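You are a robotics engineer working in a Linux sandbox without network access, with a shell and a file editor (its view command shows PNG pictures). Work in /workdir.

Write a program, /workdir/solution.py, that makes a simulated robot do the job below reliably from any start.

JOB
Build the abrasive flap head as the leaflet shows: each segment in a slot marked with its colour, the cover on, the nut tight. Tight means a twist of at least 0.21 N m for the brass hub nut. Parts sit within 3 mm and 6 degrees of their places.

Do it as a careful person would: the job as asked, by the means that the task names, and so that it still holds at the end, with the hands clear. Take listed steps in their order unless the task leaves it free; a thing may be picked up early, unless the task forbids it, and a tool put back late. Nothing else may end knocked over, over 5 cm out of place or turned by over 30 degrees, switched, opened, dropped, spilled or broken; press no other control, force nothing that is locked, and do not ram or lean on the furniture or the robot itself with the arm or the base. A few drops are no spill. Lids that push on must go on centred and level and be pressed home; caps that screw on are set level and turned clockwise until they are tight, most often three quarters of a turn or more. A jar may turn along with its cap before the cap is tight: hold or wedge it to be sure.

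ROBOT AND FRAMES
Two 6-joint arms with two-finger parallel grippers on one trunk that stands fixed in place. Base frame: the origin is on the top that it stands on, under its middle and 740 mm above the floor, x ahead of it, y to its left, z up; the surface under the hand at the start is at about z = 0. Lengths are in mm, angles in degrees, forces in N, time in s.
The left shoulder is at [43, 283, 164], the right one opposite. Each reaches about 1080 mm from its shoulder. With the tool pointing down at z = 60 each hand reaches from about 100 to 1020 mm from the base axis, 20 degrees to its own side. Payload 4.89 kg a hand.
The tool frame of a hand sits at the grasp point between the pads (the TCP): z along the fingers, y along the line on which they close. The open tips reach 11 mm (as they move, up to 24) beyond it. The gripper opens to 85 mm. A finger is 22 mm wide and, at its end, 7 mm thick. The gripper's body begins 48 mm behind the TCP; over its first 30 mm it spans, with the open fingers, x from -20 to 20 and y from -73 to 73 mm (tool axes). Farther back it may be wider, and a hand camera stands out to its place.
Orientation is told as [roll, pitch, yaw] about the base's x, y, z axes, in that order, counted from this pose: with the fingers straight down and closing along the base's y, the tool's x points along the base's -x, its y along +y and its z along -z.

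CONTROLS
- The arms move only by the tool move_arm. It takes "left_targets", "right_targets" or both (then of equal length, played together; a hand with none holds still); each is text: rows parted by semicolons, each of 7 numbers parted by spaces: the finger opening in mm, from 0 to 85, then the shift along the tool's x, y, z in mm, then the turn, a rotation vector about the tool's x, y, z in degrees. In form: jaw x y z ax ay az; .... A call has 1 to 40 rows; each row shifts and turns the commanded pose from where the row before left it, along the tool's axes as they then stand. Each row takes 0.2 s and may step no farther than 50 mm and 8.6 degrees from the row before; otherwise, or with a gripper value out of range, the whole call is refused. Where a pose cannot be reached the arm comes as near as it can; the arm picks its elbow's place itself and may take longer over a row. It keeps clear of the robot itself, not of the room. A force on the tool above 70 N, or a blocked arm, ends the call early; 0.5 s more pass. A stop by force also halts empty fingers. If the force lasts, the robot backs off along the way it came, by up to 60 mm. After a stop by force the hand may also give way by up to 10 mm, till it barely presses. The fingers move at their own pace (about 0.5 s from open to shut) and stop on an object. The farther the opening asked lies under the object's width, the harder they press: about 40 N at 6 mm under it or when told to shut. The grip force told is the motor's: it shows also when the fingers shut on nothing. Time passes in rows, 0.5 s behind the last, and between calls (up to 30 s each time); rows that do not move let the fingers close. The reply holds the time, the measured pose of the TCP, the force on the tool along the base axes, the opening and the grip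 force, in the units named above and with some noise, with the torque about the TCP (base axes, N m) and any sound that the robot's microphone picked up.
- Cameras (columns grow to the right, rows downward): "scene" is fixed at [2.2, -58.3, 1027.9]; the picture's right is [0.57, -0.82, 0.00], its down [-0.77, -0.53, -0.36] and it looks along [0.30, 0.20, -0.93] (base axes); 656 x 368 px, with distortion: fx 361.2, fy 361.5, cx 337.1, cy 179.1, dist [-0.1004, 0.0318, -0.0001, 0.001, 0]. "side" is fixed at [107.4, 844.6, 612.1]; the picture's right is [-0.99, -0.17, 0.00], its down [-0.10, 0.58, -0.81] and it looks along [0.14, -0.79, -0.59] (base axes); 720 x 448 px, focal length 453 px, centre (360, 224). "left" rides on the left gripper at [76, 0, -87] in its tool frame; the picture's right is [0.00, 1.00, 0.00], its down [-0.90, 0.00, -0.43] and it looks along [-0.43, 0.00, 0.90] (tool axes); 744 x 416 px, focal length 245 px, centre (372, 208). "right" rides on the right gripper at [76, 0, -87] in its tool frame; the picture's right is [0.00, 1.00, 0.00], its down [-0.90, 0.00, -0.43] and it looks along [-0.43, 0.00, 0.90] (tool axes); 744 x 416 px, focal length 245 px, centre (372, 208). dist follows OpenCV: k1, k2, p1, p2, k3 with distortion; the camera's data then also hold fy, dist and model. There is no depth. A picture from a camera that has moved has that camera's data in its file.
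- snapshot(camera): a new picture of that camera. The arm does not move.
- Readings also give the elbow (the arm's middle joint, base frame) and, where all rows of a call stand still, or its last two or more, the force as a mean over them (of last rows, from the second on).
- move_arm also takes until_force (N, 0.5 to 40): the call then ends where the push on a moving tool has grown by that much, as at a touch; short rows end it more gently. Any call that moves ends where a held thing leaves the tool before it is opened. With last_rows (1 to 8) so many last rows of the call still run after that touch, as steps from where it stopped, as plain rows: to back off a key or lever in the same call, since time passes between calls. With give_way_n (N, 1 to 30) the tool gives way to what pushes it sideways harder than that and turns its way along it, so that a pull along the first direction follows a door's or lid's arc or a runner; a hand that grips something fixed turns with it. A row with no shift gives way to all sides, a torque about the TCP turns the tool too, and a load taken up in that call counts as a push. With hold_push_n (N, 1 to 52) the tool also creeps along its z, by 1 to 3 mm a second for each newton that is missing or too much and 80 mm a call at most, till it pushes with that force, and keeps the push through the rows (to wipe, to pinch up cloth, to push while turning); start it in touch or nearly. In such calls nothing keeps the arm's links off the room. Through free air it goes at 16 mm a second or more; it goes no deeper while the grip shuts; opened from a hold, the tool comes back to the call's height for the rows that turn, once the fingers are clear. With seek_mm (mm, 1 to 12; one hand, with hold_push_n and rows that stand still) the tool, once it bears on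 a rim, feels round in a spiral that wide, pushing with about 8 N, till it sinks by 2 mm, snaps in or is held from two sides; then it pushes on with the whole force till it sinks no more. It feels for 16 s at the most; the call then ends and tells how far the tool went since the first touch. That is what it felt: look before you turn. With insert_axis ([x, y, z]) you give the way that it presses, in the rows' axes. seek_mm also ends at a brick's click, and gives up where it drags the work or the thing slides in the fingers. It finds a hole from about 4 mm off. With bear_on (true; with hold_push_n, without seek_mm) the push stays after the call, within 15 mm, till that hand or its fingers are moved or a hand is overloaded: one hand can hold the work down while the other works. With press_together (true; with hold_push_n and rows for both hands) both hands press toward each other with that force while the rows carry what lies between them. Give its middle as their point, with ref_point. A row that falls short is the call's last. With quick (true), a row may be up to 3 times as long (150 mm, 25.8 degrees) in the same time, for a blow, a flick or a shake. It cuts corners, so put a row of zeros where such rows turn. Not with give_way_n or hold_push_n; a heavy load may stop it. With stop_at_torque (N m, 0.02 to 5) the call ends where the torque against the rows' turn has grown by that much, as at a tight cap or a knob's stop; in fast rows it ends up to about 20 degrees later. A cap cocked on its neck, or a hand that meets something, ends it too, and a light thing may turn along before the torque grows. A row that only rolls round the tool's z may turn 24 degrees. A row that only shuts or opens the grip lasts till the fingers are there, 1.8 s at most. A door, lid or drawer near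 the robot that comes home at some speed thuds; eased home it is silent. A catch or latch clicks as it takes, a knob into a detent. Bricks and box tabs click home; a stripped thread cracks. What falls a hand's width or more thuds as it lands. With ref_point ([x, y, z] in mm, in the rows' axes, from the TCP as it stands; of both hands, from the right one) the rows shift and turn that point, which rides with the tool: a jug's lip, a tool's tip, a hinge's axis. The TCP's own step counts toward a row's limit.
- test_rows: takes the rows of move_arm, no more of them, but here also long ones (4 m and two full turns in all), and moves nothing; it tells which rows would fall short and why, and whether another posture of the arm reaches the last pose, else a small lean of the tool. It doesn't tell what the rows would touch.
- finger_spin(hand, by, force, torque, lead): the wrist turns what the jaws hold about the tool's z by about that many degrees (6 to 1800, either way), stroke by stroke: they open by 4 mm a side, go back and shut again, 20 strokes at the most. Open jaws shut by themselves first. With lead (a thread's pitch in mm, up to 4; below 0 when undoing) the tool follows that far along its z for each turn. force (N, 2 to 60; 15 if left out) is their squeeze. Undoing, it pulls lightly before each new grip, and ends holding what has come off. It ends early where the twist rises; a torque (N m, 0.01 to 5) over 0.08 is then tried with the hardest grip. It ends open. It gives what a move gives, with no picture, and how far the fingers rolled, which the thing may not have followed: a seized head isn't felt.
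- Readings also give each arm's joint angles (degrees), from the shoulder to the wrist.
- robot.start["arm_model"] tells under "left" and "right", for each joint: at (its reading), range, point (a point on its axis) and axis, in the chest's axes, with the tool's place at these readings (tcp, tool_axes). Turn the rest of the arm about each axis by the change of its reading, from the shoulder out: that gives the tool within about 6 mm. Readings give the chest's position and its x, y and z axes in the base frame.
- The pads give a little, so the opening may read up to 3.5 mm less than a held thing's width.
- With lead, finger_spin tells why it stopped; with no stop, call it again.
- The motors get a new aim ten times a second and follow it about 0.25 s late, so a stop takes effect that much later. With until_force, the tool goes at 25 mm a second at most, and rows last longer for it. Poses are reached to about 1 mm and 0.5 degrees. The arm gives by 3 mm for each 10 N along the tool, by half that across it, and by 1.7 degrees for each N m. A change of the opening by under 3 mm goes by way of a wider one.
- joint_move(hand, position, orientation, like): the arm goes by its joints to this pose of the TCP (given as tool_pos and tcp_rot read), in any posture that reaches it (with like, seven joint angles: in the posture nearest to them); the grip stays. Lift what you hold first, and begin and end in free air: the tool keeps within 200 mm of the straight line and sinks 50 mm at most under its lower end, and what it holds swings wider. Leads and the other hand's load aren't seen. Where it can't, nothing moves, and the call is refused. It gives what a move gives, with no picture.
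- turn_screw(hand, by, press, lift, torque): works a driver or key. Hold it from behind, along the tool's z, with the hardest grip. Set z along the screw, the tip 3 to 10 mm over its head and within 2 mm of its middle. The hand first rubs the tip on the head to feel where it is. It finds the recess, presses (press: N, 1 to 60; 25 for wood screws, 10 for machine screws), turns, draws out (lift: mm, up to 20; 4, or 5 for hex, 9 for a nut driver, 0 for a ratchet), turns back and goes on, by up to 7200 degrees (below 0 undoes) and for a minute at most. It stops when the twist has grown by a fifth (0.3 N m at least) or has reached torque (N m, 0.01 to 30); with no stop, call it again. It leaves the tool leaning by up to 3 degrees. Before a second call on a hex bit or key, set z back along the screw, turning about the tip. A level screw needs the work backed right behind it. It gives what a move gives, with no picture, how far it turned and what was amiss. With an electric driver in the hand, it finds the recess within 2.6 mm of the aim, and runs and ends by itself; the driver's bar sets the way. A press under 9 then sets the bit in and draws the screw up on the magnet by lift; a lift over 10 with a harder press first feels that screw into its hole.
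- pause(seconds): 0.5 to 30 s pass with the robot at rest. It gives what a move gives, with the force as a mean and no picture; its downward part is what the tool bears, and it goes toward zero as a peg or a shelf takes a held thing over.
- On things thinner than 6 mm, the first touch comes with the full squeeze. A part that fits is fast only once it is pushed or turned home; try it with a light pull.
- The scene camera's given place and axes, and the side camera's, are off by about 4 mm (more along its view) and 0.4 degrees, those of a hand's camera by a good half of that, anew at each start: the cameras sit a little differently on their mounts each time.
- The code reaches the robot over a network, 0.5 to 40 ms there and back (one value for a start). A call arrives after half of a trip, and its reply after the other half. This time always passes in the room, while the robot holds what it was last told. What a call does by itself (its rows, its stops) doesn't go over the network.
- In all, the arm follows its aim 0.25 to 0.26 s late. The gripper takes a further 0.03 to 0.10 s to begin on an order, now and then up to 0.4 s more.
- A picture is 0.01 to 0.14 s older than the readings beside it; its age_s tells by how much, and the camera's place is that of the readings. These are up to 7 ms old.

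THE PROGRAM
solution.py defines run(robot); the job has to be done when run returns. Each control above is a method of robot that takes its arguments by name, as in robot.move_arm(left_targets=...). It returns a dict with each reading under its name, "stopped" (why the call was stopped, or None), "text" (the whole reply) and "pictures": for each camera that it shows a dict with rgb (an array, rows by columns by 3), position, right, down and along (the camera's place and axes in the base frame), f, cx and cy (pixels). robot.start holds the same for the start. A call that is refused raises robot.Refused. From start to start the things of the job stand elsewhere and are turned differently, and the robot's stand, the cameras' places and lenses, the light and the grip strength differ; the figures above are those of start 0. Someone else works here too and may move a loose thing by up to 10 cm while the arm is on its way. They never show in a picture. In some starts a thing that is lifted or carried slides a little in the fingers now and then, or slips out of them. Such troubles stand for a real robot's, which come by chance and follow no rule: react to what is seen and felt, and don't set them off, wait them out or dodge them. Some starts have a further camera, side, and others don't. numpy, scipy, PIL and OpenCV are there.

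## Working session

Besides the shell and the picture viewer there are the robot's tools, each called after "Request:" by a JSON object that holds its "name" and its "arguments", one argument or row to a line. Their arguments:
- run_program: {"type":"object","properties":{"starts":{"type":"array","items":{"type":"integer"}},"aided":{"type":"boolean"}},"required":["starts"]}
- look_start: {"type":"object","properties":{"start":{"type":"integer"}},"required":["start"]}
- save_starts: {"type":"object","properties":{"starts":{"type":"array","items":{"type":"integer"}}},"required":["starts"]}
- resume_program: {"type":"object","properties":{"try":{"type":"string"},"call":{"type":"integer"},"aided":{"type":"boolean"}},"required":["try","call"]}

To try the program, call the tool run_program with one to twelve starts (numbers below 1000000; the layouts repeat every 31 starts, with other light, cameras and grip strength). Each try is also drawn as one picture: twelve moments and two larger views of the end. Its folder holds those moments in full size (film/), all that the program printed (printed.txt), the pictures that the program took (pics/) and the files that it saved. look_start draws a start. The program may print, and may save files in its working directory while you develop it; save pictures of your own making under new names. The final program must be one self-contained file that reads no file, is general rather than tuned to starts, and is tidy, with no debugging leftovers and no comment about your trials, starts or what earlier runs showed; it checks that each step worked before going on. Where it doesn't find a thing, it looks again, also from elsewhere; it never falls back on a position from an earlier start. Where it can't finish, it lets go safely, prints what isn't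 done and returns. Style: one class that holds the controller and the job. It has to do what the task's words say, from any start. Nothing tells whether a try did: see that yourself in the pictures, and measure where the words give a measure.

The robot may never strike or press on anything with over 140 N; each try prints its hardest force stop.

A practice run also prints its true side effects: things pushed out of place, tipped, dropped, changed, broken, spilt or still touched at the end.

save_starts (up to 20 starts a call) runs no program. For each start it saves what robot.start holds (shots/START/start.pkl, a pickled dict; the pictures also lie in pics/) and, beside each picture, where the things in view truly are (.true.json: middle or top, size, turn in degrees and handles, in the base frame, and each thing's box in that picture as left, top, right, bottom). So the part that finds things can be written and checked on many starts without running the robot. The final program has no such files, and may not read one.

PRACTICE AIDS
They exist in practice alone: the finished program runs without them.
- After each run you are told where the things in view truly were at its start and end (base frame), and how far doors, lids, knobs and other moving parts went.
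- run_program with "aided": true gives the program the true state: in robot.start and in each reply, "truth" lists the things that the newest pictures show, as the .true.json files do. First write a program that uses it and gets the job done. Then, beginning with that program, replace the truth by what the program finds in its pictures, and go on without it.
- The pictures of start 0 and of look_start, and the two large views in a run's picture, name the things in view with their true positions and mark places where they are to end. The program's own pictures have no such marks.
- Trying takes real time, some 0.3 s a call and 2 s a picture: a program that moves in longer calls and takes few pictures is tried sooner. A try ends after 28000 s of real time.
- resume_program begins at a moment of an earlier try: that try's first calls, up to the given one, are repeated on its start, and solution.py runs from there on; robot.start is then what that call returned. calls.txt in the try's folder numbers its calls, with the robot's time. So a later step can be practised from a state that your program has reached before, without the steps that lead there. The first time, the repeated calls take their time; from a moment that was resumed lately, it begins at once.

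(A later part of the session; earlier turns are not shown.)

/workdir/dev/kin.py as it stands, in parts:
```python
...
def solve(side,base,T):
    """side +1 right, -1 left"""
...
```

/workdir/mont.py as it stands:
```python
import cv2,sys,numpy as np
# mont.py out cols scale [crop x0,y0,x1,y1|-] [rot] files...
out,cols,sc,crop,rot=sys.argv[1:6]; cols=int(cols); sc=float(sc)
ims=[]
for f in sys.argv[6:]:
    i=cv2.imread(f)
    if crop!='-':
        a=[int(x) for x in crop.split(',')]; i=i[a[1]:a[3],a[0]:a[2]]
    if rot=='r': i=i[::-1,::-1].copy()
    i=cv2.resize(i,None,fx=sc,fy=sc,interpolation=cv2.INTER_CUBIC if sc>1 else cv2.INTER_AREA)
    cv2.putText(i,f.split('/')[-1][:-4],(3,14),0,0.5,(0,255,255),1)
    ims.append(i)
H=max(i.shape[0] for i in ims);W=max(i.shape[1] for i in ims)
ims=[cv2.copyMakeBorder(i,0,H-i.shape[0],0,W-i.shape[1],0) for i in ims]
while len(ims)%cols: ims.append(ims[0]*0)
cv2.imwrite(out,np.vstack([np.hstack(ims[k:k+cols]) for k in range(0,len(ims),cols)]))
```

View /workdir/v/a.png

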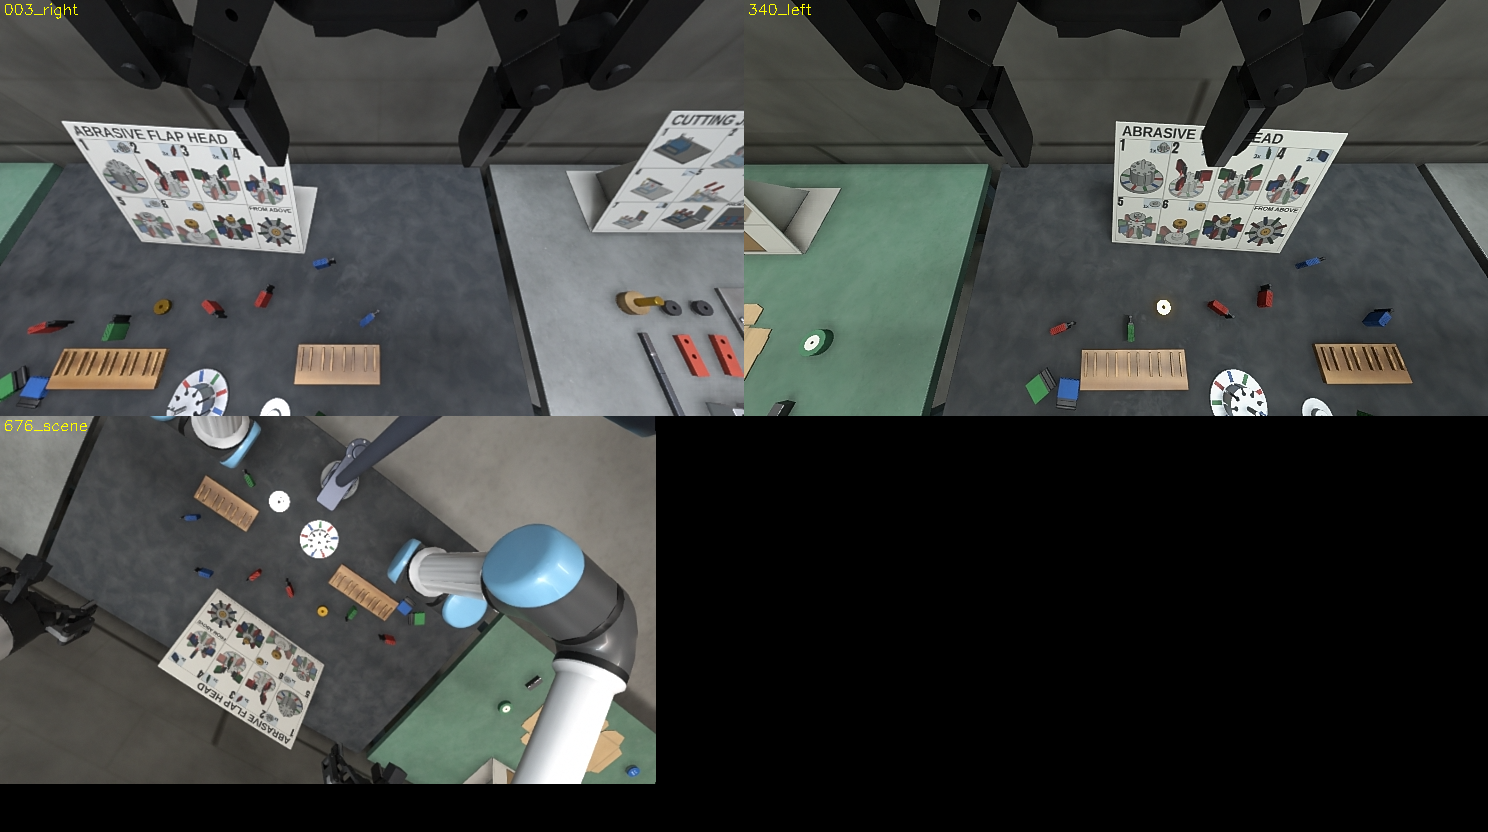

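```bash
cd /workdir
cat > src/a_head.py <<'E'
"""Builds the abrasive flap head: red, green and blue segments, then the cover, then the nut.

Lengths are in mm, angles in degrees, poses are 4 x 4 matrices in the base frame.
A segment's frame sits in the middle of its flaps: x runs from the bead to the flaps' tips,
y through their thickness, z from the chamfered end of the bead to its square end.
The frames of the hub, the cover and the nut sit in the middle of their undersides.
"""
from itertools import product
from types import SimpleNamespace as Record

import cv2
import numpy as np
from scipy.ndimage import gaussian_filter1d
from scipy.sparse.csgraph import dijkstra
from scipy.spatial.transform import Rotation

# The robot.
UP = np.array([0.0, 0.0, 1.0])
TOOL_DOWN = np.diag([-1.0, 1.0, -1.0, 1.0])
SIDE = {"left": -1, "right": 1}
OTHER = {"left": "right", "right": "left"}
UPPER_ARM, FOREARM, WRIST_OFFSET, WRIST_LINK, TOOL_LENGTH = 425.0, 392.0, 134.0, 100.0, 242.0
TRAVEL_HEIGHT = 92.0  # whatever stands on the table is lower, but for the leaflet

# The parts.
COLOURS = ("red", "green", "blue")  # in the leaflet's order, and that of the marks round the hub
SLOTS = 9
PLATE_TOP, HUB_TOP, STUD_TOP = 10.0, 50.0, 80.0
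SLOT_RADIUS = 22.5
HALF_FLAP = np.array([15.9, 6.0, 19.5])
BEAD_X = -31.0
COVER_HEIGHT, NUT_HEIGHT, THREAD_PITCH = 16.0, 18.0, 1.25
LEAFLET_WIDTH, LEAFLET_HEIGHT, LEAFLET_LEAN = 420.0, 297.0, 27.0


def unit(v):
    return v / np.maximum(np.linalg.norm(v, axis=-1, keepdims=True), 1e-9)


def dot(a, b):
    return (a * b).sum(-1)


def shift(x=0.0, y=0.0, z=0.0):
    pose = np.eye(4)
    pose[:3, 3] = x, y, z
    return pose


def turn(x=0.0, y=0.0, z=0.0):
    """The pose of a rotation vector."""
    pose = np.eye(4)
    pose[:3, :3] = cv2.Rodrigues(np.radians([x, y, z], dtype=float))[0]
    return pose


def turn_between(a, b):
    """The rotation vector from pose a to pose b, in the axes of a."""
    return Rotation.from_matrix(a[:3, :3].T @ b[:3, :3]).as_rotvec(degrees=True)


def relative(a, b):
    """Pose b in the frame of pose a."""
    return np.linalg.solve(a, b)


def place(pose, points):
    return np.asarray(points, float) @ pose[:3, :3].T + pose[:3, 3]


def distance(a, b):
    return float(np.linalg.norm(a[:3, 3] - b[:3, 3]))


def heading(pose):
    return float(np.degrees(np.arctan2(pose[1, 0], pose[0, 0])))


def tilt(axis):
    """The angle between a unit vector and the vertical."""
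    return float(np.degrees(np.arccos(np.clip(axis[2], -1, 1))))


def raised(pose, height):
    return shift(z=height) @ pose


def straight(a, b, step=45.0, angle=8.0):
    """Evenly spaced poses from a (left out) to b."""
    rotation = turn_between(a, b)
    count = max(1, int(np.ceil(distance(a, b) / step)), int(np.ceil(np.linalg.norm(rotation) / angle)))
    return [shift(*(b[:3, 3] - a[:3, 3]) * t) @ a @ turn(*rotation * t) for t in np.arange(1, count + 1) / count]


def tip_reach(jaw):
    """How far the fingertips reach beyond the TCP at this opening."""
    return float(np.interp(jaw, [0, 12, 30, 50, 65, 85], [24.0, 24.4, 23.5, 21.1, 17.7, 11.0]))


def box_distance(points, pose, half):
    excess = np.abs((points - pose[:3, 3]) @ pose[:3, :3]) - half
    return np.linalg.norm(np.maximum(excess, 0), axis=-1) + np.minimum(excess.max(-1), 0)


def cylinder_distance(points, pose, radius, height):
    local = (points - pose[:3, 3]) @ pose[:3, :3]
    out = np.hypot(local[..., 0], local[..., 1]) - radius
    over = np.abs(local[..., 2] - height / 2) - height / 2
    return np.hypot(np.maximum(out, 0), np.maximum(over, 0)) + np.minimum(np.maximum(out, over), 0)


def capsule_distance(points, a, b, radius):
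    along = np.clip(dot(points - a, b - a) / dot(b - a, b - a), 0, 1)
    return np.linalg.norm(points - a - along[..., None] * (b - a), axis=-1) - radius

E
cat > src/c_init.py <<'E'

class FlapHeadBuilder:
    """The controller of both arms and the job."""

    def __init__(self, robot):
        self.robot = robot
        self.reading = robot.start
        self.arms = {hand: self.describe_arm(hand) for hand in SIDE}
        self.leaflet = None
        self.hub = None
        self.blocks = []
        self.loose = []  # the parts that are known to lie about
        self.seated = {}  # slot -> pose of its segment in the hub's frame

    def describe_arm(self, hand):
        start = self.robot.start
        model, picture, tool = start["arm_model"][hand], start["pictures"][hand], self.tool(hand)
        camera = shift(*picture["position"])
        axes = np.column_stack([picture["right"], picture["down"], picture["along"]])
        camera[:3, :3] = Rotation.from_matrix(axes).as_matrix()
        return Record(aim=tool, jaw=85.0, load=np.zeros((0, 4)), mount=relative(tool, camera),
                      base=np.add(model["point"][0], start["chest position"]),
                      limits=np.delete(model["range"], 2, axis=0))

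E
cat > src/d_kin.py <<'E'
    # ------------------------------------------------------------------ the arms' geometry

    def tool(self, hand):
        """The measured pose of a hand."""
        pose = shift(*self.reading[hand + "_tool_pos"])
        pose[:3, :3] = Rotation.from_euler("xyz", self.reading[hand + "_tcp_rot"], degrees=True).as_matrix()
        return pose @ TOOL_DOWN

    def opening(self, hand):
        return self.reading[hand + "_grip_width"]

    @staticmethod
    def park_pose(hand):
        return shift(380, -290 * SIDE[hand], 520) @ TOOL_DOWN

    def posture(self, hand, poses):
        """Inverse kinematics, elbow up: the joint angles and the links as capsules, for many poses."""
        side, base = SIDE[hand], self.arms[hand].base
        x, z = poses[:, :3, 0], poses[:, :3, 2]
        wrist = poses[:, :3, 3] - TOOL_LENGTH * z
        east, north = (wrist - base).T[:2]
        pan = np.arctan2(north, east) - side * np.arcsin(np.minimum(WRIST_OFFSET / np.hypot(east, north), 1))
        out = np.column_stack([np.cos(pan), np.sin(pan), 0 * pan])
        across = side * np.cross(UP, out)
        link = -side * unit(np.cross(across, z))
        knee = wrist - WRIST_LINK * link
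        far, high = dot(knee - base, out), knee[:, 2] - base[2]
        cosine = (far ** 2 + high ** 2 - UPPER_ARM ** 2 - FOREARM ** 2) / (2 * UPPER_ARM * FOREARM)
        bend = np.arccos(np.clip(cosine, -1, 1))
        lean = np.arctan2(far, high) - np.arctan2(FOREARM * np.sin(bend), UPPER_ARM + FOREARM * np.cos(bend))
        angles = [side * pan, lean, bend, lean + bend + np.arctan2(link[:, 2], dot(link, out)),
                  np.arccos(np.clip(dot(across, z), -1, 1)),
                  side * np.arctan2(dot(np.cross(x, link), z), -dot(link, x))]
        elbow = base + UPPER_ARM * (np.sin(lean)[:, None] * out + np.cos(lean)[:, None] * UP)
        foot = base + 0 * out
        links = [(foot - 150 * UP, foot - 140 * UP, 75), (foot - 100 * UP, foot + 20 * UP, 62),
                 (base + 38 * across, base + 158 * across, 60), (base + 138 * across, elbow + 138 * across, 54),
                 (elbow + 27 * across, elbow + 147 * across, 68), (elbow + 7 * across, knee - 127 * across, 40),
                 (knee - 147 * across, knee - 7 * across, 44), (knee - 10 * link, wrist + 10 * link, 44),
                 (wrist - 20 * z, wrist + 125 * z, 41)]
        return Record(angles=np.degrees(np.column_stack(angles)), links=links, wrist_link=link)

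    @staticmethod
    def gripper_spheres(jaw):
        """The gripper and its camera as spheres (x, y, z, radius) in the tool frame; the camera's come last."""
        tip, half = tip_reach(jaw), jaw / 2
        finger = [(x, half + 3.5, tip - z, 3.5) for x in (-7.5, 0, 7.5) for z in (3.5, 11, 20, 30)]
        finger += [(x, half + y, tip - 1, 1) for x in (-10, 10) for y in (1, 6)]
        finger += [(0, half + 7, tip - z, 7) for z in (13, 24, 35)]
        finger += [(x, half + 12, tip - 50, 11) for x in (-9, 9)]
        finger += [(0, half + 20, tip - 56, 12), (0, 52 + jaw / 10, -68 - jaw / 10, 13)]
        finger += [(0, 12, -78, 21), (0, 35, -78, 21), (-42, 6, -95, 16), (-42, 6, -107, 16)]
        finger = np.array(finger, float)
        return np.vstack([finger, finger * [1, -1, 1, 1], [(55, 0, -112, 12), (81, 0, -99, 18)]])

    def robot_capsules(self, hand, pose):
        """An arm with its hand as capsules, for one pose."""
        capsules = [(a[0], b[0], radius) for a, b, radius in self.posture(hand, pose[None]).links]
        half = self.opening(hand) / 2
        parts = [((0, -50, -75), (0, 50, -75), 23), ((-42, 0, -100), (81, 0, -100), 20)]
        parts += [((0, s * (half + 14), -50), (0, s * (half + 4), 8), 14) for s in (-1, 1)]
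        return capsules + [(place(pose, a), place(pose, b), radius) for a, b, radius in parts]

    @staticmethod
    def mast_capsules():
        return [(np.array([0.0, 0, 0]), np.array([0.0, 0, 22]), 54), (np.array([10.0, 0, 60]), np.array([-190.0, 0, 860]), 18)]

    def solids(self, without=()):
        """What stands on the table, as (distance function, pose, sizes ...)."""
        found = [(box_distance, shift(-26, 0, 94), (99, 28, 10))]  # the plate on the mast
        if self.leaflet is not None:
            board = self.leaflet @ turn(y=LEAFLET_LEAN) @ shift(46, 0, LEAFLET_HEIGHT / 2)
            found.append((box_distance, board, (50, LEAFLET_WIDTH / 2 + 8, LEAFLET_HEIGHT / 2 + 8)))
        for block in self.blocks:
            found.append((box_distance, block.pose, (block.length / 2, 35, 12)))
            found.append((box_distance, block.pose, (block.length / 2 - 8, 29, 20)))
        if self.hub is not None and "hub" not in without:
            found += [(cylinder_distance, self.hub, *size) for size in ((55, PLATE_TOP), (31, HUB_TOP), (4, STUD_TOP))]
            found += [(box_distance, self.hub @ pose, HALF_FLAP) for slot, pose in self.seated.items()
                      if slot not in without]
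        for part in self.loose:
            if any(part is other for other in without):
                continue
            if part.kind == "cover":
                found += [(cylinder_distance, part.pose, 31, 5), (cylinder_distance, part.pose, 15, COVER_HEIGHT)]
            elif part.kind == "nut":
                found.append((cylinder_distance, part.pose, 18, NUT_HEIGHT))
            elif part.measured:
                found.append((box_distance, part.pose @ shift(-9), HALF_FLAP + (9, 0, 0)))
            else:
                found.append((cylinder_distance, shift(*part.pose[:2, 3]), 36, 45))
        return found

    def clearance(self, hand, poses, jaw=None, load=None, without=(), other=None):
        """For each pose, the room that the arm has to the robot (negative where it cannot reach), and to all else.

        The other arm counts as parked, unless its pose is given.
        """
        arm, poses = self.arms[hand], np.reshape(poses, (-1, 4, 4))
        posture = self.posture(hand, poses)
        spheres = np.vstack([self.gripper_spheres(self.opening(hand) if jaw is None else jaw),
                             arm.load if load is None else load])
        points = [np.einsum("nij,kj->nki", poses[:, :3, :3], spheres[:, :3]) + poses[:, None, :3, 3]]
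        radii = [spheres[:, 3]]
        for (a, b, radius), count in zip(posture.links[:1:-1], (6, 5, 5, 10, 4, 9, 4)):
            points.append(np.linspace(a, b, count, axis=1))
            radii.append(np.full(count, radius))
        wrist_end = sum(len(r) for r in radii[:4])
        points, radii = np.concatenate(points, axis=1), np.concatenate(radii)

        def room(function, *shape, count=None):
            return (function(points[:, :count], *shape) - radii[:count]).min(1)

        other = self.park_pose(OTHER[hand]) if other is None else other
        robot = [room(capsule_distance, *capsule) - 26 for capsule in self.robot_capsules(OTHER[hand], other)]
        robot += [room(capsule_distance, *capsule) - 12 for capsule in self.mast_capsules()]
        robot += [room(capsule_distance, a[:, None], b[:, None], radius, count=wrist_end) - 32
                  for a, b, radius in posture.links[:4]]
        slack = np.minimum(posture.angles - arm.limits[:, 0], arm.limits[:, 1] - posture.angles) - (3, 3, 10, 3, 0, 3)
        slack[:, 4] = 68 - np.abs(posture.angles[:, 4] - 90)
        robot.append(3 * slack.min(1))
        things = [room(*solid, count=wrist_end + 10) for solid in self.solids(without)]
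        things.append((points[:, :wrist_end, 2] - radii[:wrist_end] + np.where(radii[:wrist_end] < 8, 10, -6)).min(1))
        return np.min(robot, axis=0), np.min(things, axis=0)

    def lowest(self, hand, pose, jaw=None):
        """The height of the lowest point of the hand and its load."""
        spheres = np.vstack([self.gripper_spheres(self.opening(hand) if jaw is None else jaw), self.arms[hand].load])
        return float((place(pose, spheres[:, :3])[:, 2] - spheres[:, 3]).min())

    def aloft(self, hand, pose):
        """The pose, raised as far as is needed to pass over the things on the table."""
        return raised(pose, max(0.0, TRAVEL_HEIGHT - self.lowest(hand, pose, 20)))

    def sweep(self, hand, a, b):
        """Poses on the straight line from a (left out) to b, with the wrist turning the way that its range allows."""
        rolls = self.posture(hand, np.array([a, b])).angles[:, 5]
        t = np.linspace(0, 1, 241)[:, None]
        poses = np.tile(np.eye(4), (len(t), 1, 1))
        poses[:, :3, 3] = (1 - t) * a[:3, 3] + t * b[:3, 3]
        z = poses[:, :3, 2] = unit((1 - t) * a[:3, 2] + t * b[:3, 2])
        link = self.posture(hand, poses).wrist_link
        roll = SIDE[hand] * np.radians((1 - t) * rolls[0] + t * rolls[1])
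        poses[:, :3, 0] = -np.cos(roll) * link - np.sin(roll) * np.cross(z, link)
        poses[:, :3, 1] = np.cross(z, poses[:, :3, 0])
        cosines = (np.einsum("nij,nij->n", poses[1:, :3, :3], poses[:-1, :3, :3]) - 1) / 2
        rows = np.maximum(np.degrees(np.arccos(np.clip(cosines, -1, 1))) / 7, distance(a, b) / len(cosines) / 42).cumsum()
        count = max(1, int(np.ceil(rows[-1])))
        return list(poses[1 + np.searchsorted(rows, rows[-1] * np.arange(1, count) / count)]) + [b]

    def route(self, hand, goal, margin):
        """The shortest free way to the goal through a few way points, or None."""
        start, other = self.arms[hand].aim, self.arms[OTHER[hand]].aim
        nodes = [start, goal]
        for end in (start, goal):
            upright = shift(*end[:3, 3]) @ turn(z=heading(end @ TOOL_DOWN)) @ TOOL_DOWN
            inward = shift(*100 * unit(np.array([300.0, 0.0]) - end[:2, 3]))
            nodes += [raised(end, 90), raised(end, 220), inward @ end, raised(inward @ upright, 60)]
            nodes += [shift(*np.subtract(via, end[:3, 3])) @ upright for via in ((300, 0, 180), (330, end[1, 3], 330))]
        nodes += [shift(300, y, z) @ turn(z=40 * SIDE[hand]) @ TOOL_DOWN for y in (-130, 130) for z in (180, 380)]
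        rooms = np.array(self.clearance(hand, nodes, other=other))
        needed = np.array([[margin], [margin + 14.0]]) + 0 * rooms
        needed[:, :2] = np.minimum(needed[:, :2], rooms[:, :2] - 1)
        usable = (rooms >= needed).all(0)
        rolls = self.posture(hand, np.array(nodes)).angles[:, 5]
        costs = np.array([[distance(a, b) for a in nodes] for b in nodes])
        costs = (np.hypot(costs, 5 * (rolls - rolls[:, None])) + 60) * np.outer(usable, usable)
        legs = {}
        while True:
            before = dijkstra(costs, indices=0, return_predecessors=True)[1]
            if before[1] < 0:
                return None
            chain = [1]
            while chain[0] != 0:
                chain.insert(0, before[chain[0]])
            for i, j in zip(chain, chain[1:]):
                if (i, j) not in legs:
                    leg = self.sweep(hand, nodes[i], nodes[j])
                    dense = leg + [(a + b) / 2 for a, b in zip([nodes[i]] + leg, leg)]
                    if (np.min(self.clearance(hand, dense, other=other), axis=1) < needed[:, [i, j]].min(1)).any():
                        costs[i, j] = costs[j, i] = 0
                        break
                    legs[i, j] = leg
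            else:
                return [pose for step in zip(chain, chain[1:]) for pose in legs[step] + legs[step][-1:]]

E
cat > src/e_move.py <<'E'
    # ------------------------------------------------------------------ moving

    def rows(self, hand, path):
        """A path as the argument of move_arm or test_rows."""
        arm = self.arms[hand]
        rows = [(arm.jaw, *relative(a, b)[:3, 3], *turn_between(a, b)) for a, b in zip([arm.aim] + path, path)]
        return {hand + "_targets": "; ".join(" ".join(f"{value:.3f}" for value in row) for row in rows)}

    def follow(self, hand, path, **options):
        """Moves through the poses, one a row. Tells whether the hand got to the end."""
        arm = self.arms[hand]
        for first in range(0, len(path), 40):
            piece = path[first:first + 40]
            self.reading = self.robot.move_arm(**self.rows(hand, piece), **options)
            if self.reading["stopped"] or "out of reach" in self.reading["text"]:
                tool = self.tool(hand)
                line = [pose for a, b in zip([arm.aim] + piece, piece) for pose in straight(a, b, 0.25, 0.25)]
                nearest = min(line, key=lambda pose: np.abs((pose - tool) * (60, 60, 60, 1)).sum())
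                arm.aim = nearest if "row's line" in self.reading["text"] else tool
                return False
            arm.aim = piece[-1]
        tool = self.tool(hand)
        if distance(tool, arm.aim) > 12 or np.linalg.norm(turn_between(tool, arm.aim)) > 4:
            arm.aim = tool
            return False
        return True

    def glide(self, hand, goal, step=25.0, **options):
        """Moves in a straight line."""
        return self.follow(hand, straight(self.arms[hand].aim, goal, step), **options)

    def touches(self, hand, goal, force, step=4.0):
        """Moves gently toward the goal. Tells whether something stopped the hand on its way."""
        return not self.glide(hand, goal, step, until_force=force)

    def rest(self, hand, rows=2):
        self.follow(hand, [self.arms[hand].aim] * rows)

    def set_jaw(self, hand, jaw):
        self.arms[hand].jaw = float(np.clip(jaw, 0, 85))
        self.rest(hand)

    def rise(self, hand):
        aim = self.arms[hand].aim
        goal = self.aloft(hand, aim)
        if distance(aim, goal) > 1:
            self.glide(hand, goal)

    def travel(self, hand, goal, jaw=None):
        """Takes the hand to a pose in free air, clear of everything. Tells whether it arrived."""
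        arm = self.arms[hand]
        for margin in (0, 12, 30):
            path = self.route(hand, goal, margin)
            if path is None:
                return False
            path = [pose for a, b in zip([arm.aim] + path, path) for pose in straight(a, b, 49, 8.5)]
            if jaw is not None:
                arm.jaw = jaw
            if self.follow(hand, path + path[-1:]):
                return True
        return False

    def park(self, hand):
        if distance(self.arms[hand].aim, self.park_pose(hand)) > 5:
            self.rise(hand)
            self.travel(hand, self.park_pose(hand), None if len(self.arms[hand].load) else 85.0)

    def reach(self, hand, goal, jaw=None):
        """Parks the other arm, then takes this hand over the things on the table and down to the goal."""
        self.park(OTHER[hand])
        self.rise(hand)
        above = self.aloft(hand, goal)
        if not self.travel(hand, above, jaw):
            return False
        return distance(above, goal) < 0.1 or self.follow(hand, straight(above, goal, 20) + [goal])

E
cat > build.sh <<'E'
#!/bin/bash
# ./build.sh -> final ; ./build.sh dev/x.py -> with dev tail
cd /workdir; cat src/[a-y]_*.py > solution.py; if [ -n "$1" ]; then cat "$@" >> solution.py; else cat src/z_*.py >> solution.py; fi; python3 -m py_compile solution.py
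E
chmod +x build.sh
cat > dev/collect.py <<'E'

import pickle, time
def seg_truth(t):
    T=shift(*t['centre'])@turn(z=t['yaw'])@turn(x=t['tilt'] if t['tilt']>60 else 0)
    return T@shift(9)
def run(robot):
    b=FlapHeadBuilder(robot); log=[]
    def sync(truth):
        b.loose=[];b.blocks=[]
        for t in truth:
            n=t['name'];T=shift(*t['centre'][:2])@turn(z=t['yaw'])
            if 'leaflet' in n: b.leaflet=T@turn(z=90)@shift(-96)
            elif 'slotted' in n: b.hub=T@turn(z=30)
            elif 'block' in n: b.blocks.append(Record(pose=T,length=t['size'][0]))
            elif 'segment' in n: b.loose.append(Record(kind='red',pose=seg_truth(t),measured=True,t=t))
            elif 'cover' in n or 'hub nut' in n: b.loose.append(Record(kind=n.split()[-1],pose=T,measured=True,t=t))
    def snap(h,tag):
        r=robot.snapshot(camera=h); log.append(dict(tag=tag,hand=h,pic=r['pictures'][h],reading={k:v for k,v in b.reading.items() if k not in('pictures','truth','arm_model')},truth=r['truth'])); sync(r['truth'])
    sync(robot.start['truth'])
    try:
        for h in SIDE: b.park(h); snap(h,'park')
        for h,s in SIDE.items():
            print(h,b.reach(h,shift(170,-130*s,380)@turn(z=180-60*s)@TOOL_DOWN if 0 else shift(200,-110*s,380)@turn(y=20)@TOOL_DOWN)); snap(h,'survey')
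            for k,yaw in enumerate((-70,5,80,155)):
                for off in (30,0,60,-30):
                    T=shift(*b.hub[:2,3],125+30*(k%2))@turn(z=yaw*s)@shift(off,25*(-1)**k)@TOOL_DOWN
                    if np.min(b.clearance(h,T))>8: print('cal',b.reach(h,T)); snap(h,'cal'); break
        odd=[p for p in b.loose if p.kind=='red' and (p.t['tilt'] or p.t['centre'][2]!=20)]
        rest=[p for p in b.loose if p.kind=='red' and not any(p is o for o in odd)][:3]+[p for p in b.loose if p.kind!='red']
        for i,p in enumerate(sorted(odd+rest,key=lambda p:p.pose[1,3])):
            c=p.pose[:3,3];opts=[]
            for h in SIDE:
                for yaw in range(-180,180,30):
                    Ts=[shift(*c[:2],120)@turn(z=yaw)@shift(20,y)@TOOL_DOWN for y in(-60,60)]
                    opts.append((min(np.min(b.clearance(h,Ts,85)),20)-abs(yaw)/100+(h==('left' if c[1]>0 else 'right')),h,Ts))
            sc,h,Ts=max(opts,key=lambda o:o[0]);print(p.t['name'],p.t['centre'],sc,h)
            if sc<3: continue
            for T in Ts:
                if b.reach(h,T,85.): snap(h,('look',i,p.t))
            if p.kind!='red' or p.t['tilt']<60:
                T=shift(*c[:2],c[2]+(58 if p.kind=='red' else 70))@turn(z=p.t['yaw'] if p.kind=='red' else 30*SIDE[h])@TOOL_DOWN
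                if np.min(b.clearance(h,[T,raised(T,50)],40))>3 and b.reach(h,T,34. if p.kind=='red' else 55.): snap(h,('pre',i,p.t))
            else:
                bead=place(p.pose,[BEAD_X,0,0])
                for side in(0,180):
                    for pitch,dist,elev in((35,70,55),(30,80,68),(15,92,80)):
                        R=turn(z=p.t['yaw']+side)@turn(y=-pitch)@TOOL_DOWN
                        eye=bead+place(turn(z=p.t['yaw']+side)@turn(y=elev),[-dist,0,0])
                        T=shift(*(eye-place(R,b.arms[h].mount[:3,3])))@R
                        if np.min(b.clearance(h,[T,raised(T,40),raised(T,90)],85))>4 and b.lowest(h,T,85)>3 and b.reach(h,T,85.): snap(h,('bead',i,p.t,side,elev))
    finally:
        pickle.dump(dict(start={k:v for k,v in robot.start.items()},log=log),open('log.pkl','wb'))
    print(' '*1500)
E
./build.sh dev/collect.py
```

```text
(no output)
```

Request:
{"name": "run_program", "arguments": {
  "starts": [6,28],
  "aided": true
}}

```text
start 6: the program ran to its end; ended at 113 s after 70 calls; force stops 0; side effects: none; picture: runs/009_start6/film.png
truly, at the start (base frame, mm): slotted hub middle [299.0, -153.0, 40.0], turned -88.0 degrees; coarse abrasive segment middle [265.0, 26.0, 20.0], turned 167.0 degrees; medium abrasive segment middle [387.0, 155.0, 20.0], turned -150.0 degrees; fine abrasive segment middle [279.0, 311.0, 20.0], turned 103.0 degrees; coarse abrasive segment middle [414.0, -193.0, 20.0], turned 22.0 degrees; medium abrasive segment middle [324.0, 51.0, 20.0], turned 52.0 degrees; fine abrasive segment middle [316.0, -312.0, 6.0], turned -100.0 degrees; coarse abrasive segment middle [159.0, 278.0, 20.0], turned -131.0 degrees; medium abrasive segment middle [158.0, -53.0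, 20.0], turned 154.0 degrees; fine abrasive segment middle [176.0, -203.0, 20.0], turned 1.0 degrees; hub cover middle [402.0, -28.0, 8.0], turned -46.0 degrees; brass hub nut middle [447.0, 214.0, 9.0], turned 100.0 degrees; flap head leaflet middle [573.0, -169.0, 133.0], turned -95.0 degrees; ribbed block middle [244.0, -334.0, 10.0], turned -78.0 degrees; ribbed block middle [230.0, 160.0, 10.0], turned -90.0 degrees
truly, at the end (base frame, mm): slotted hub middle [299.0, -153.0, 40.0], turned -88.0 degrees; coarse abrasive segment middle [265.0, 26.0, 20.0], turned 167.0 degrees; medium abrasive segment middle [387.0, 155.0, 20.0], turned -150.0 degrees; fine abrasive segment middle [279.0, 311.0, 20.0], turned 103.0 degrees; coarse abrasive segment middle [414.0, -193.0, 20.0], turned 22.0 degrees; medium abrasive segment middle [324.0, 51.0, 20.0], turned 52.0 degrees; fine abrasive segment middle [316.0, -312.0, 6.0], turned -100.0 degrees; coarse abrasive segment middle [159.0, 278.0, 20.0], turned -131.0 degrees; medium abrasive segment middle [158.0, -53.0, 20.0], turned 154.0 degrees; fine abrasive segment middle [176.0, -203.0, 20.0], turned 1.0 degrees; hub cover middle [402.0, -28.0, 8.0], turned -46.0 degrees; brass hub nut middle [447.0, 214.0, 9.0], turned 100.0 degrees; ribbed block middle [230.0, 160.0, 10.0], turned -90.0 degrees
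left True
cal True
cal True
cal True
cal True
right True
cal True
cal True
cal True
cal True
fine abrasive segment [316.0, -312.0, 6.0] 21.0 right
hub cover [402.0, -28.0, 8.0] 21.0 right
coarse abrasive segment [265.0, 26.0, 20.0] 21.0 left
medium abrasive segment [387.0, 155.0, 20.0] 21.0 left
brass hub nut [447.0, 214.0, 9.0] 21.0 left
fine abrasive segment [279.0, 311.0, 20.0] 20.7 left

start 28: the program ran to its end; ended at 143 s after 97 calls; force stops 0; side effects: none; picture: runs/009_start28/film.png
truly, at the start (base frame, mm): slotted hub middle [369.0, -72.0, 40.0], turned -165.0 degrees; coarse abrasive segment middle [387.0, 226.0, 20.0], turned 124.0 degrees; medium abrasive segment middle [168.0, 67.0, 20.0], turned -120.0 degrees; fine abrasive segment middle [304.0, 344.0, 6.0], turned 124.0 degrees; coarse abrasive segment middle [254.0, -61.0, 20.0], turned -96.0 degrees; medium abrasive segment middle [301.0, 51.0, 20.0], turned 132.0 degrees; fine abrasive segment middle [228.0, -158.0, 20.0], turned -21.0 degrees; coarse abrasive segment middle [262.0, 99.0, 10.0], turned 69.0 degrees; medium abrasive segment middle [298.0, -321.0, 20.0], turned 136.0 degrees; fine abrasive segment middle [143.0, -109.0, 20.0], turned -93.0 degrees; hub cover middle [317.0, -213.0, 8.0], turned -164.0 degrees; brass hub nut middle [409.0, 117.0, 9.0], turned -95.0 degrees; flap head leaflet middle [593.0, -118.0, 133.0], turned -95.0 degrees; ribbed block middle [230.0, -270.0, 10.0], turned -90.0 degrees
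truly, at the end (base frame, mm): slotted hub middle [369.0, -72.0, 40.0], turned -165.0 degrees; coarse abrasive segment middle [387.0, 226.0, 20.0], turned 124.0 degrees; medium abrasive segment middle [168.0, 67.0, 20.0], turned -120.0 degrees; fine abrasive segment middle [304.0, 344.0, 6.0], turned 124.0 degrees; coarse abrasive segment middle [254.0, -61.0, 20.0], turned -96.0 degrees; medium abrasive segment middle [301.0, 51.0, 20.0], turned 132.0 degrees; fine abrasive segment middle [228.0, -158.0, 20.0], turned -21.0 degrees; coarse abrasive segment middle [262.0, 99.0, 10.0], turned 69.0 degrees; medium abrasive segment middle [298.0, -321.0, 20.0], turned 136.0 degrees; fine abrasive segment middle [143.0, -109.0, 20.0], turned -93.0 degrees; hub cover middle [317.0, -213.0, 8.0], turned -164.0 degrees; brass hub nut middle [409.0, 117.0, 9.0], turned -95.0 degrees; ribbed block middle [240.0, 237.0, 10.0], turned -84.0 degrees
left True
cal True
cal True
cal True
cal True
right True
cal True
cal True
cal True
cal True
hub cover [317.0, -213.0, 8.0] 21.0 right
coarse abrasive segment [254.0, -61.0, 20.0] 21.0 right
medium abrasive segment [168.0, 67.0, 20.0] 21.0 left
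coarse abrasive segment [262.0, 99.0, 10.0] 21.0 left
brass hub nut [409.0, 117.0, 9.0] 21.0 left
coarse abrasive segment [387.0, 226.0, 20.0] 21.0 left
fine abrasive segment [304.0, 344.0, 6.0] 21.0 left
```

```bash
cd /workdir && ls && cat build.sh && cat src/a_head.py src/c_init.py
```

```text
__pycache__
build.sh
dev
mont.py
pics
runs
shots
solution.py
src
start0
summ.py
summ2.py
v
#!/bin/bash
# ./build.sh -> final ; ./build.sh dev/x.py -> with dev tail
cd /workdir; cat src/[a-y]_*.py > solution.py; if [ -n "$1" ]; then cat "$@" >> solution.py; else cat src/z_*.py >> solution.py; fi; python3 -m py_compile solution.py
"""Builds the abrasive flap head: red, green and blue segments, then the cover, then the nut.

Lengths are in mm, angles in degrees, poses are 4 x 4 matrices in the base frame.
A segment's frame sits in the middle of its flaps: x runs from the bead to the flaps' tips,
y through their thickness, z from the chamfered end of the bead to its square end.
The frames of the hub, the cover and the nut sit in the middle of their undersides.
"""
from itertools import product
from types import SimpleNamespace as Record

import cv2
import numpy as np
from scipy.ndimage import gaussian_filter1d
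from scipy.sparse.csgraph import dijkstra
from scipy.spatial.transform import Rotation

# The robot.
UP = np.array([0.0, 0.0, 1.0])
TOOL_DOWN = np.diag([-1.0, 1.0, -1.0, 1.0])
SIDE = {"left": -1, "right": 1}
OTHER = {"left": "right", "right": "left"}
UPPER_ARM, FOREARM, WRIST_OFFSET, WRIST_LINK, TOOL_LENGTH = 425.0, 392.0, 134.0, 100.0, 242.0
TRAVEL_HEIGHT = 92.0  # whatever stands on the table is lower, but for the leaflet

# The parts.
COLOURS = ("red", "green", "blue")  # in the leaflet's order, and that of the marks round the hub
SLOTS = 9
PLATE_TOP, HUB_TOP, STUD_TOP = 10.0, 50.0, 80.0
SLOT_RADIUS = 22.5
HALF_FLAP = np.array([15.9, 6.0, 19.5])
BEAD_X = -31.0
COVER_HEIGHT, NUT_HEIGHT, THREAD_PITCH = 16.0, 18.0, 1.25
LEAFLET_WIDTH, LEAFLET_HEIGHT, LEAFLET_LEAN = 420.0, 297.0, 27.0


def unit(v):
    return v / np.maximum(np.linalg.norm(v, axis=-1, keepdims=True), 1e-9)


def dot(a, b):
    return (a * b).sum(-1)


def shift(x=0.0, y=0.0, z=0.0):
    pose = np.eye(4)
    pose[:3, 3] = x, y, z
    return pose


def turn(x=0.0, y=0.0, z=0.0):
    """The pose of a rotation vector."""
    pose = np.eye(4)
    pose[:3, :3] = cv2.Rodrigues(np.radians([x, y, z], dtype=float))[0]
    return pose


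def turn_between(a, b):
    """The rotation vector from pose a to pose b, in the axes of a."""
    return Rotation.from_matrix(a[:3, :3].T @ b[:3, :3]).as_rotvec(degrees=True)


def relative(a, b):
    """Pose b in the frame of pose a."""
    return np.linalg.solve(a, b)


def place(pose, points):
    return np.asarray(points, float) @ pose[:3, :3].T + pose[:3, 3]


def distance(a, b):
    return float(np.linalg.norm(a[:3, 3] - b[:3, 3]))


def heading(pose):
    return float(np.degrees(np.arctan2(pose[1, 0], pose[0, 0])))


def tilt(axis):
    """The angle between a unit vector and the vertical."""
    return float(np.degrees(np.arccos(np.clip(axis[2], -1, 1))))


def raised(pose, height):
    return shift(z=height) @ pose


def straight(a, b, step=45.0, angle=8.0):
    """Evenly spaced poses from a (left out) to b."""
    rotation = turn_between(a, b)
    count = max(1, int(np.ceil(distance(a, b) / step)), int(np.ceil(np.linalg.norm(rotation) / angle)))
    return [shift(*(b[:3, 3] - a[:3, 3]) * t) @ a @ turn(*rotation * t) for t in np.arange(1, count + 1) / count]


def tip_reach(jaw):
    """How far the fingertips reach beyond the TCP at this opening."""
    return float(np.interp(jaw, [0, 12, 30, 50, 65, 85], [24.0, 24.4, 23.5, 21.1, 17.7, 11.0]))


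def box_distance(points, pose, half):
    excess = np.abs((points - pose[:3, 3]) @ pose[:3, :3]) - half
    return np.linalg.norm(np.maximum(excess, 0), axis=-1) + np.minimum(excess.max(-1), 0)


def cylinder_distance(points, pose, radius, height):
    local = (points - pose[:3, 3]) @ pose[:3, :3]
    out = np.hypot(local[..., 0], local[..., 1]) - radius
    over = np.abs(local[..., 2] - height / 2) - height / 2
    return np.hypot(np.maximum(out, 0), np.maximum(over, 0)) + np.minimum(np.maximum(out, over), 0)


def capsule_distance(points, a, b, radius):
    along = np.clip(dot(points - a, b - a) / dot(b - a, b - a), 0, 1)
    return np.linalg.norm(points - a - along[..., None] * (b - a), axis=-1) - radius


class FlapHeadBuilder:
    """The controller of both arms and the job."""

    def __init__(self, robot):
        self.robot = robot
        self.reading = robot.start
        self.arms = {hand: self.describe_arm(hand) for hand in SIDE}
        self.leaflet = None
        self.hub = None
        self.blocks = []
        self.loose = []  # the parts that are known to lie about
        self.seated = {}  # slot -> pose of its segment in the hub's frame

    def describe_arm(self, hand):
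        start = self.robot.start
        model, picture, tool = start["arm_model"][hand], start["pictures"][hand], self.tool(hand)
        camera = shift(*picture["position"])
        axes = np.column_stack([picture["right"], picture["down"], picture["along"]])
        camera[:3, :3] = Rotation.from_matrix(axes).as_matrix()
        return Record(aim=tool, jaw=85.0, load=np.zeros((0, 4)), mount=relative(tool, camera),
                      base=np.add(model["point"][0], start["chest position"]),
                      limits=np.delete(model["range"], 2, axis=0))
```

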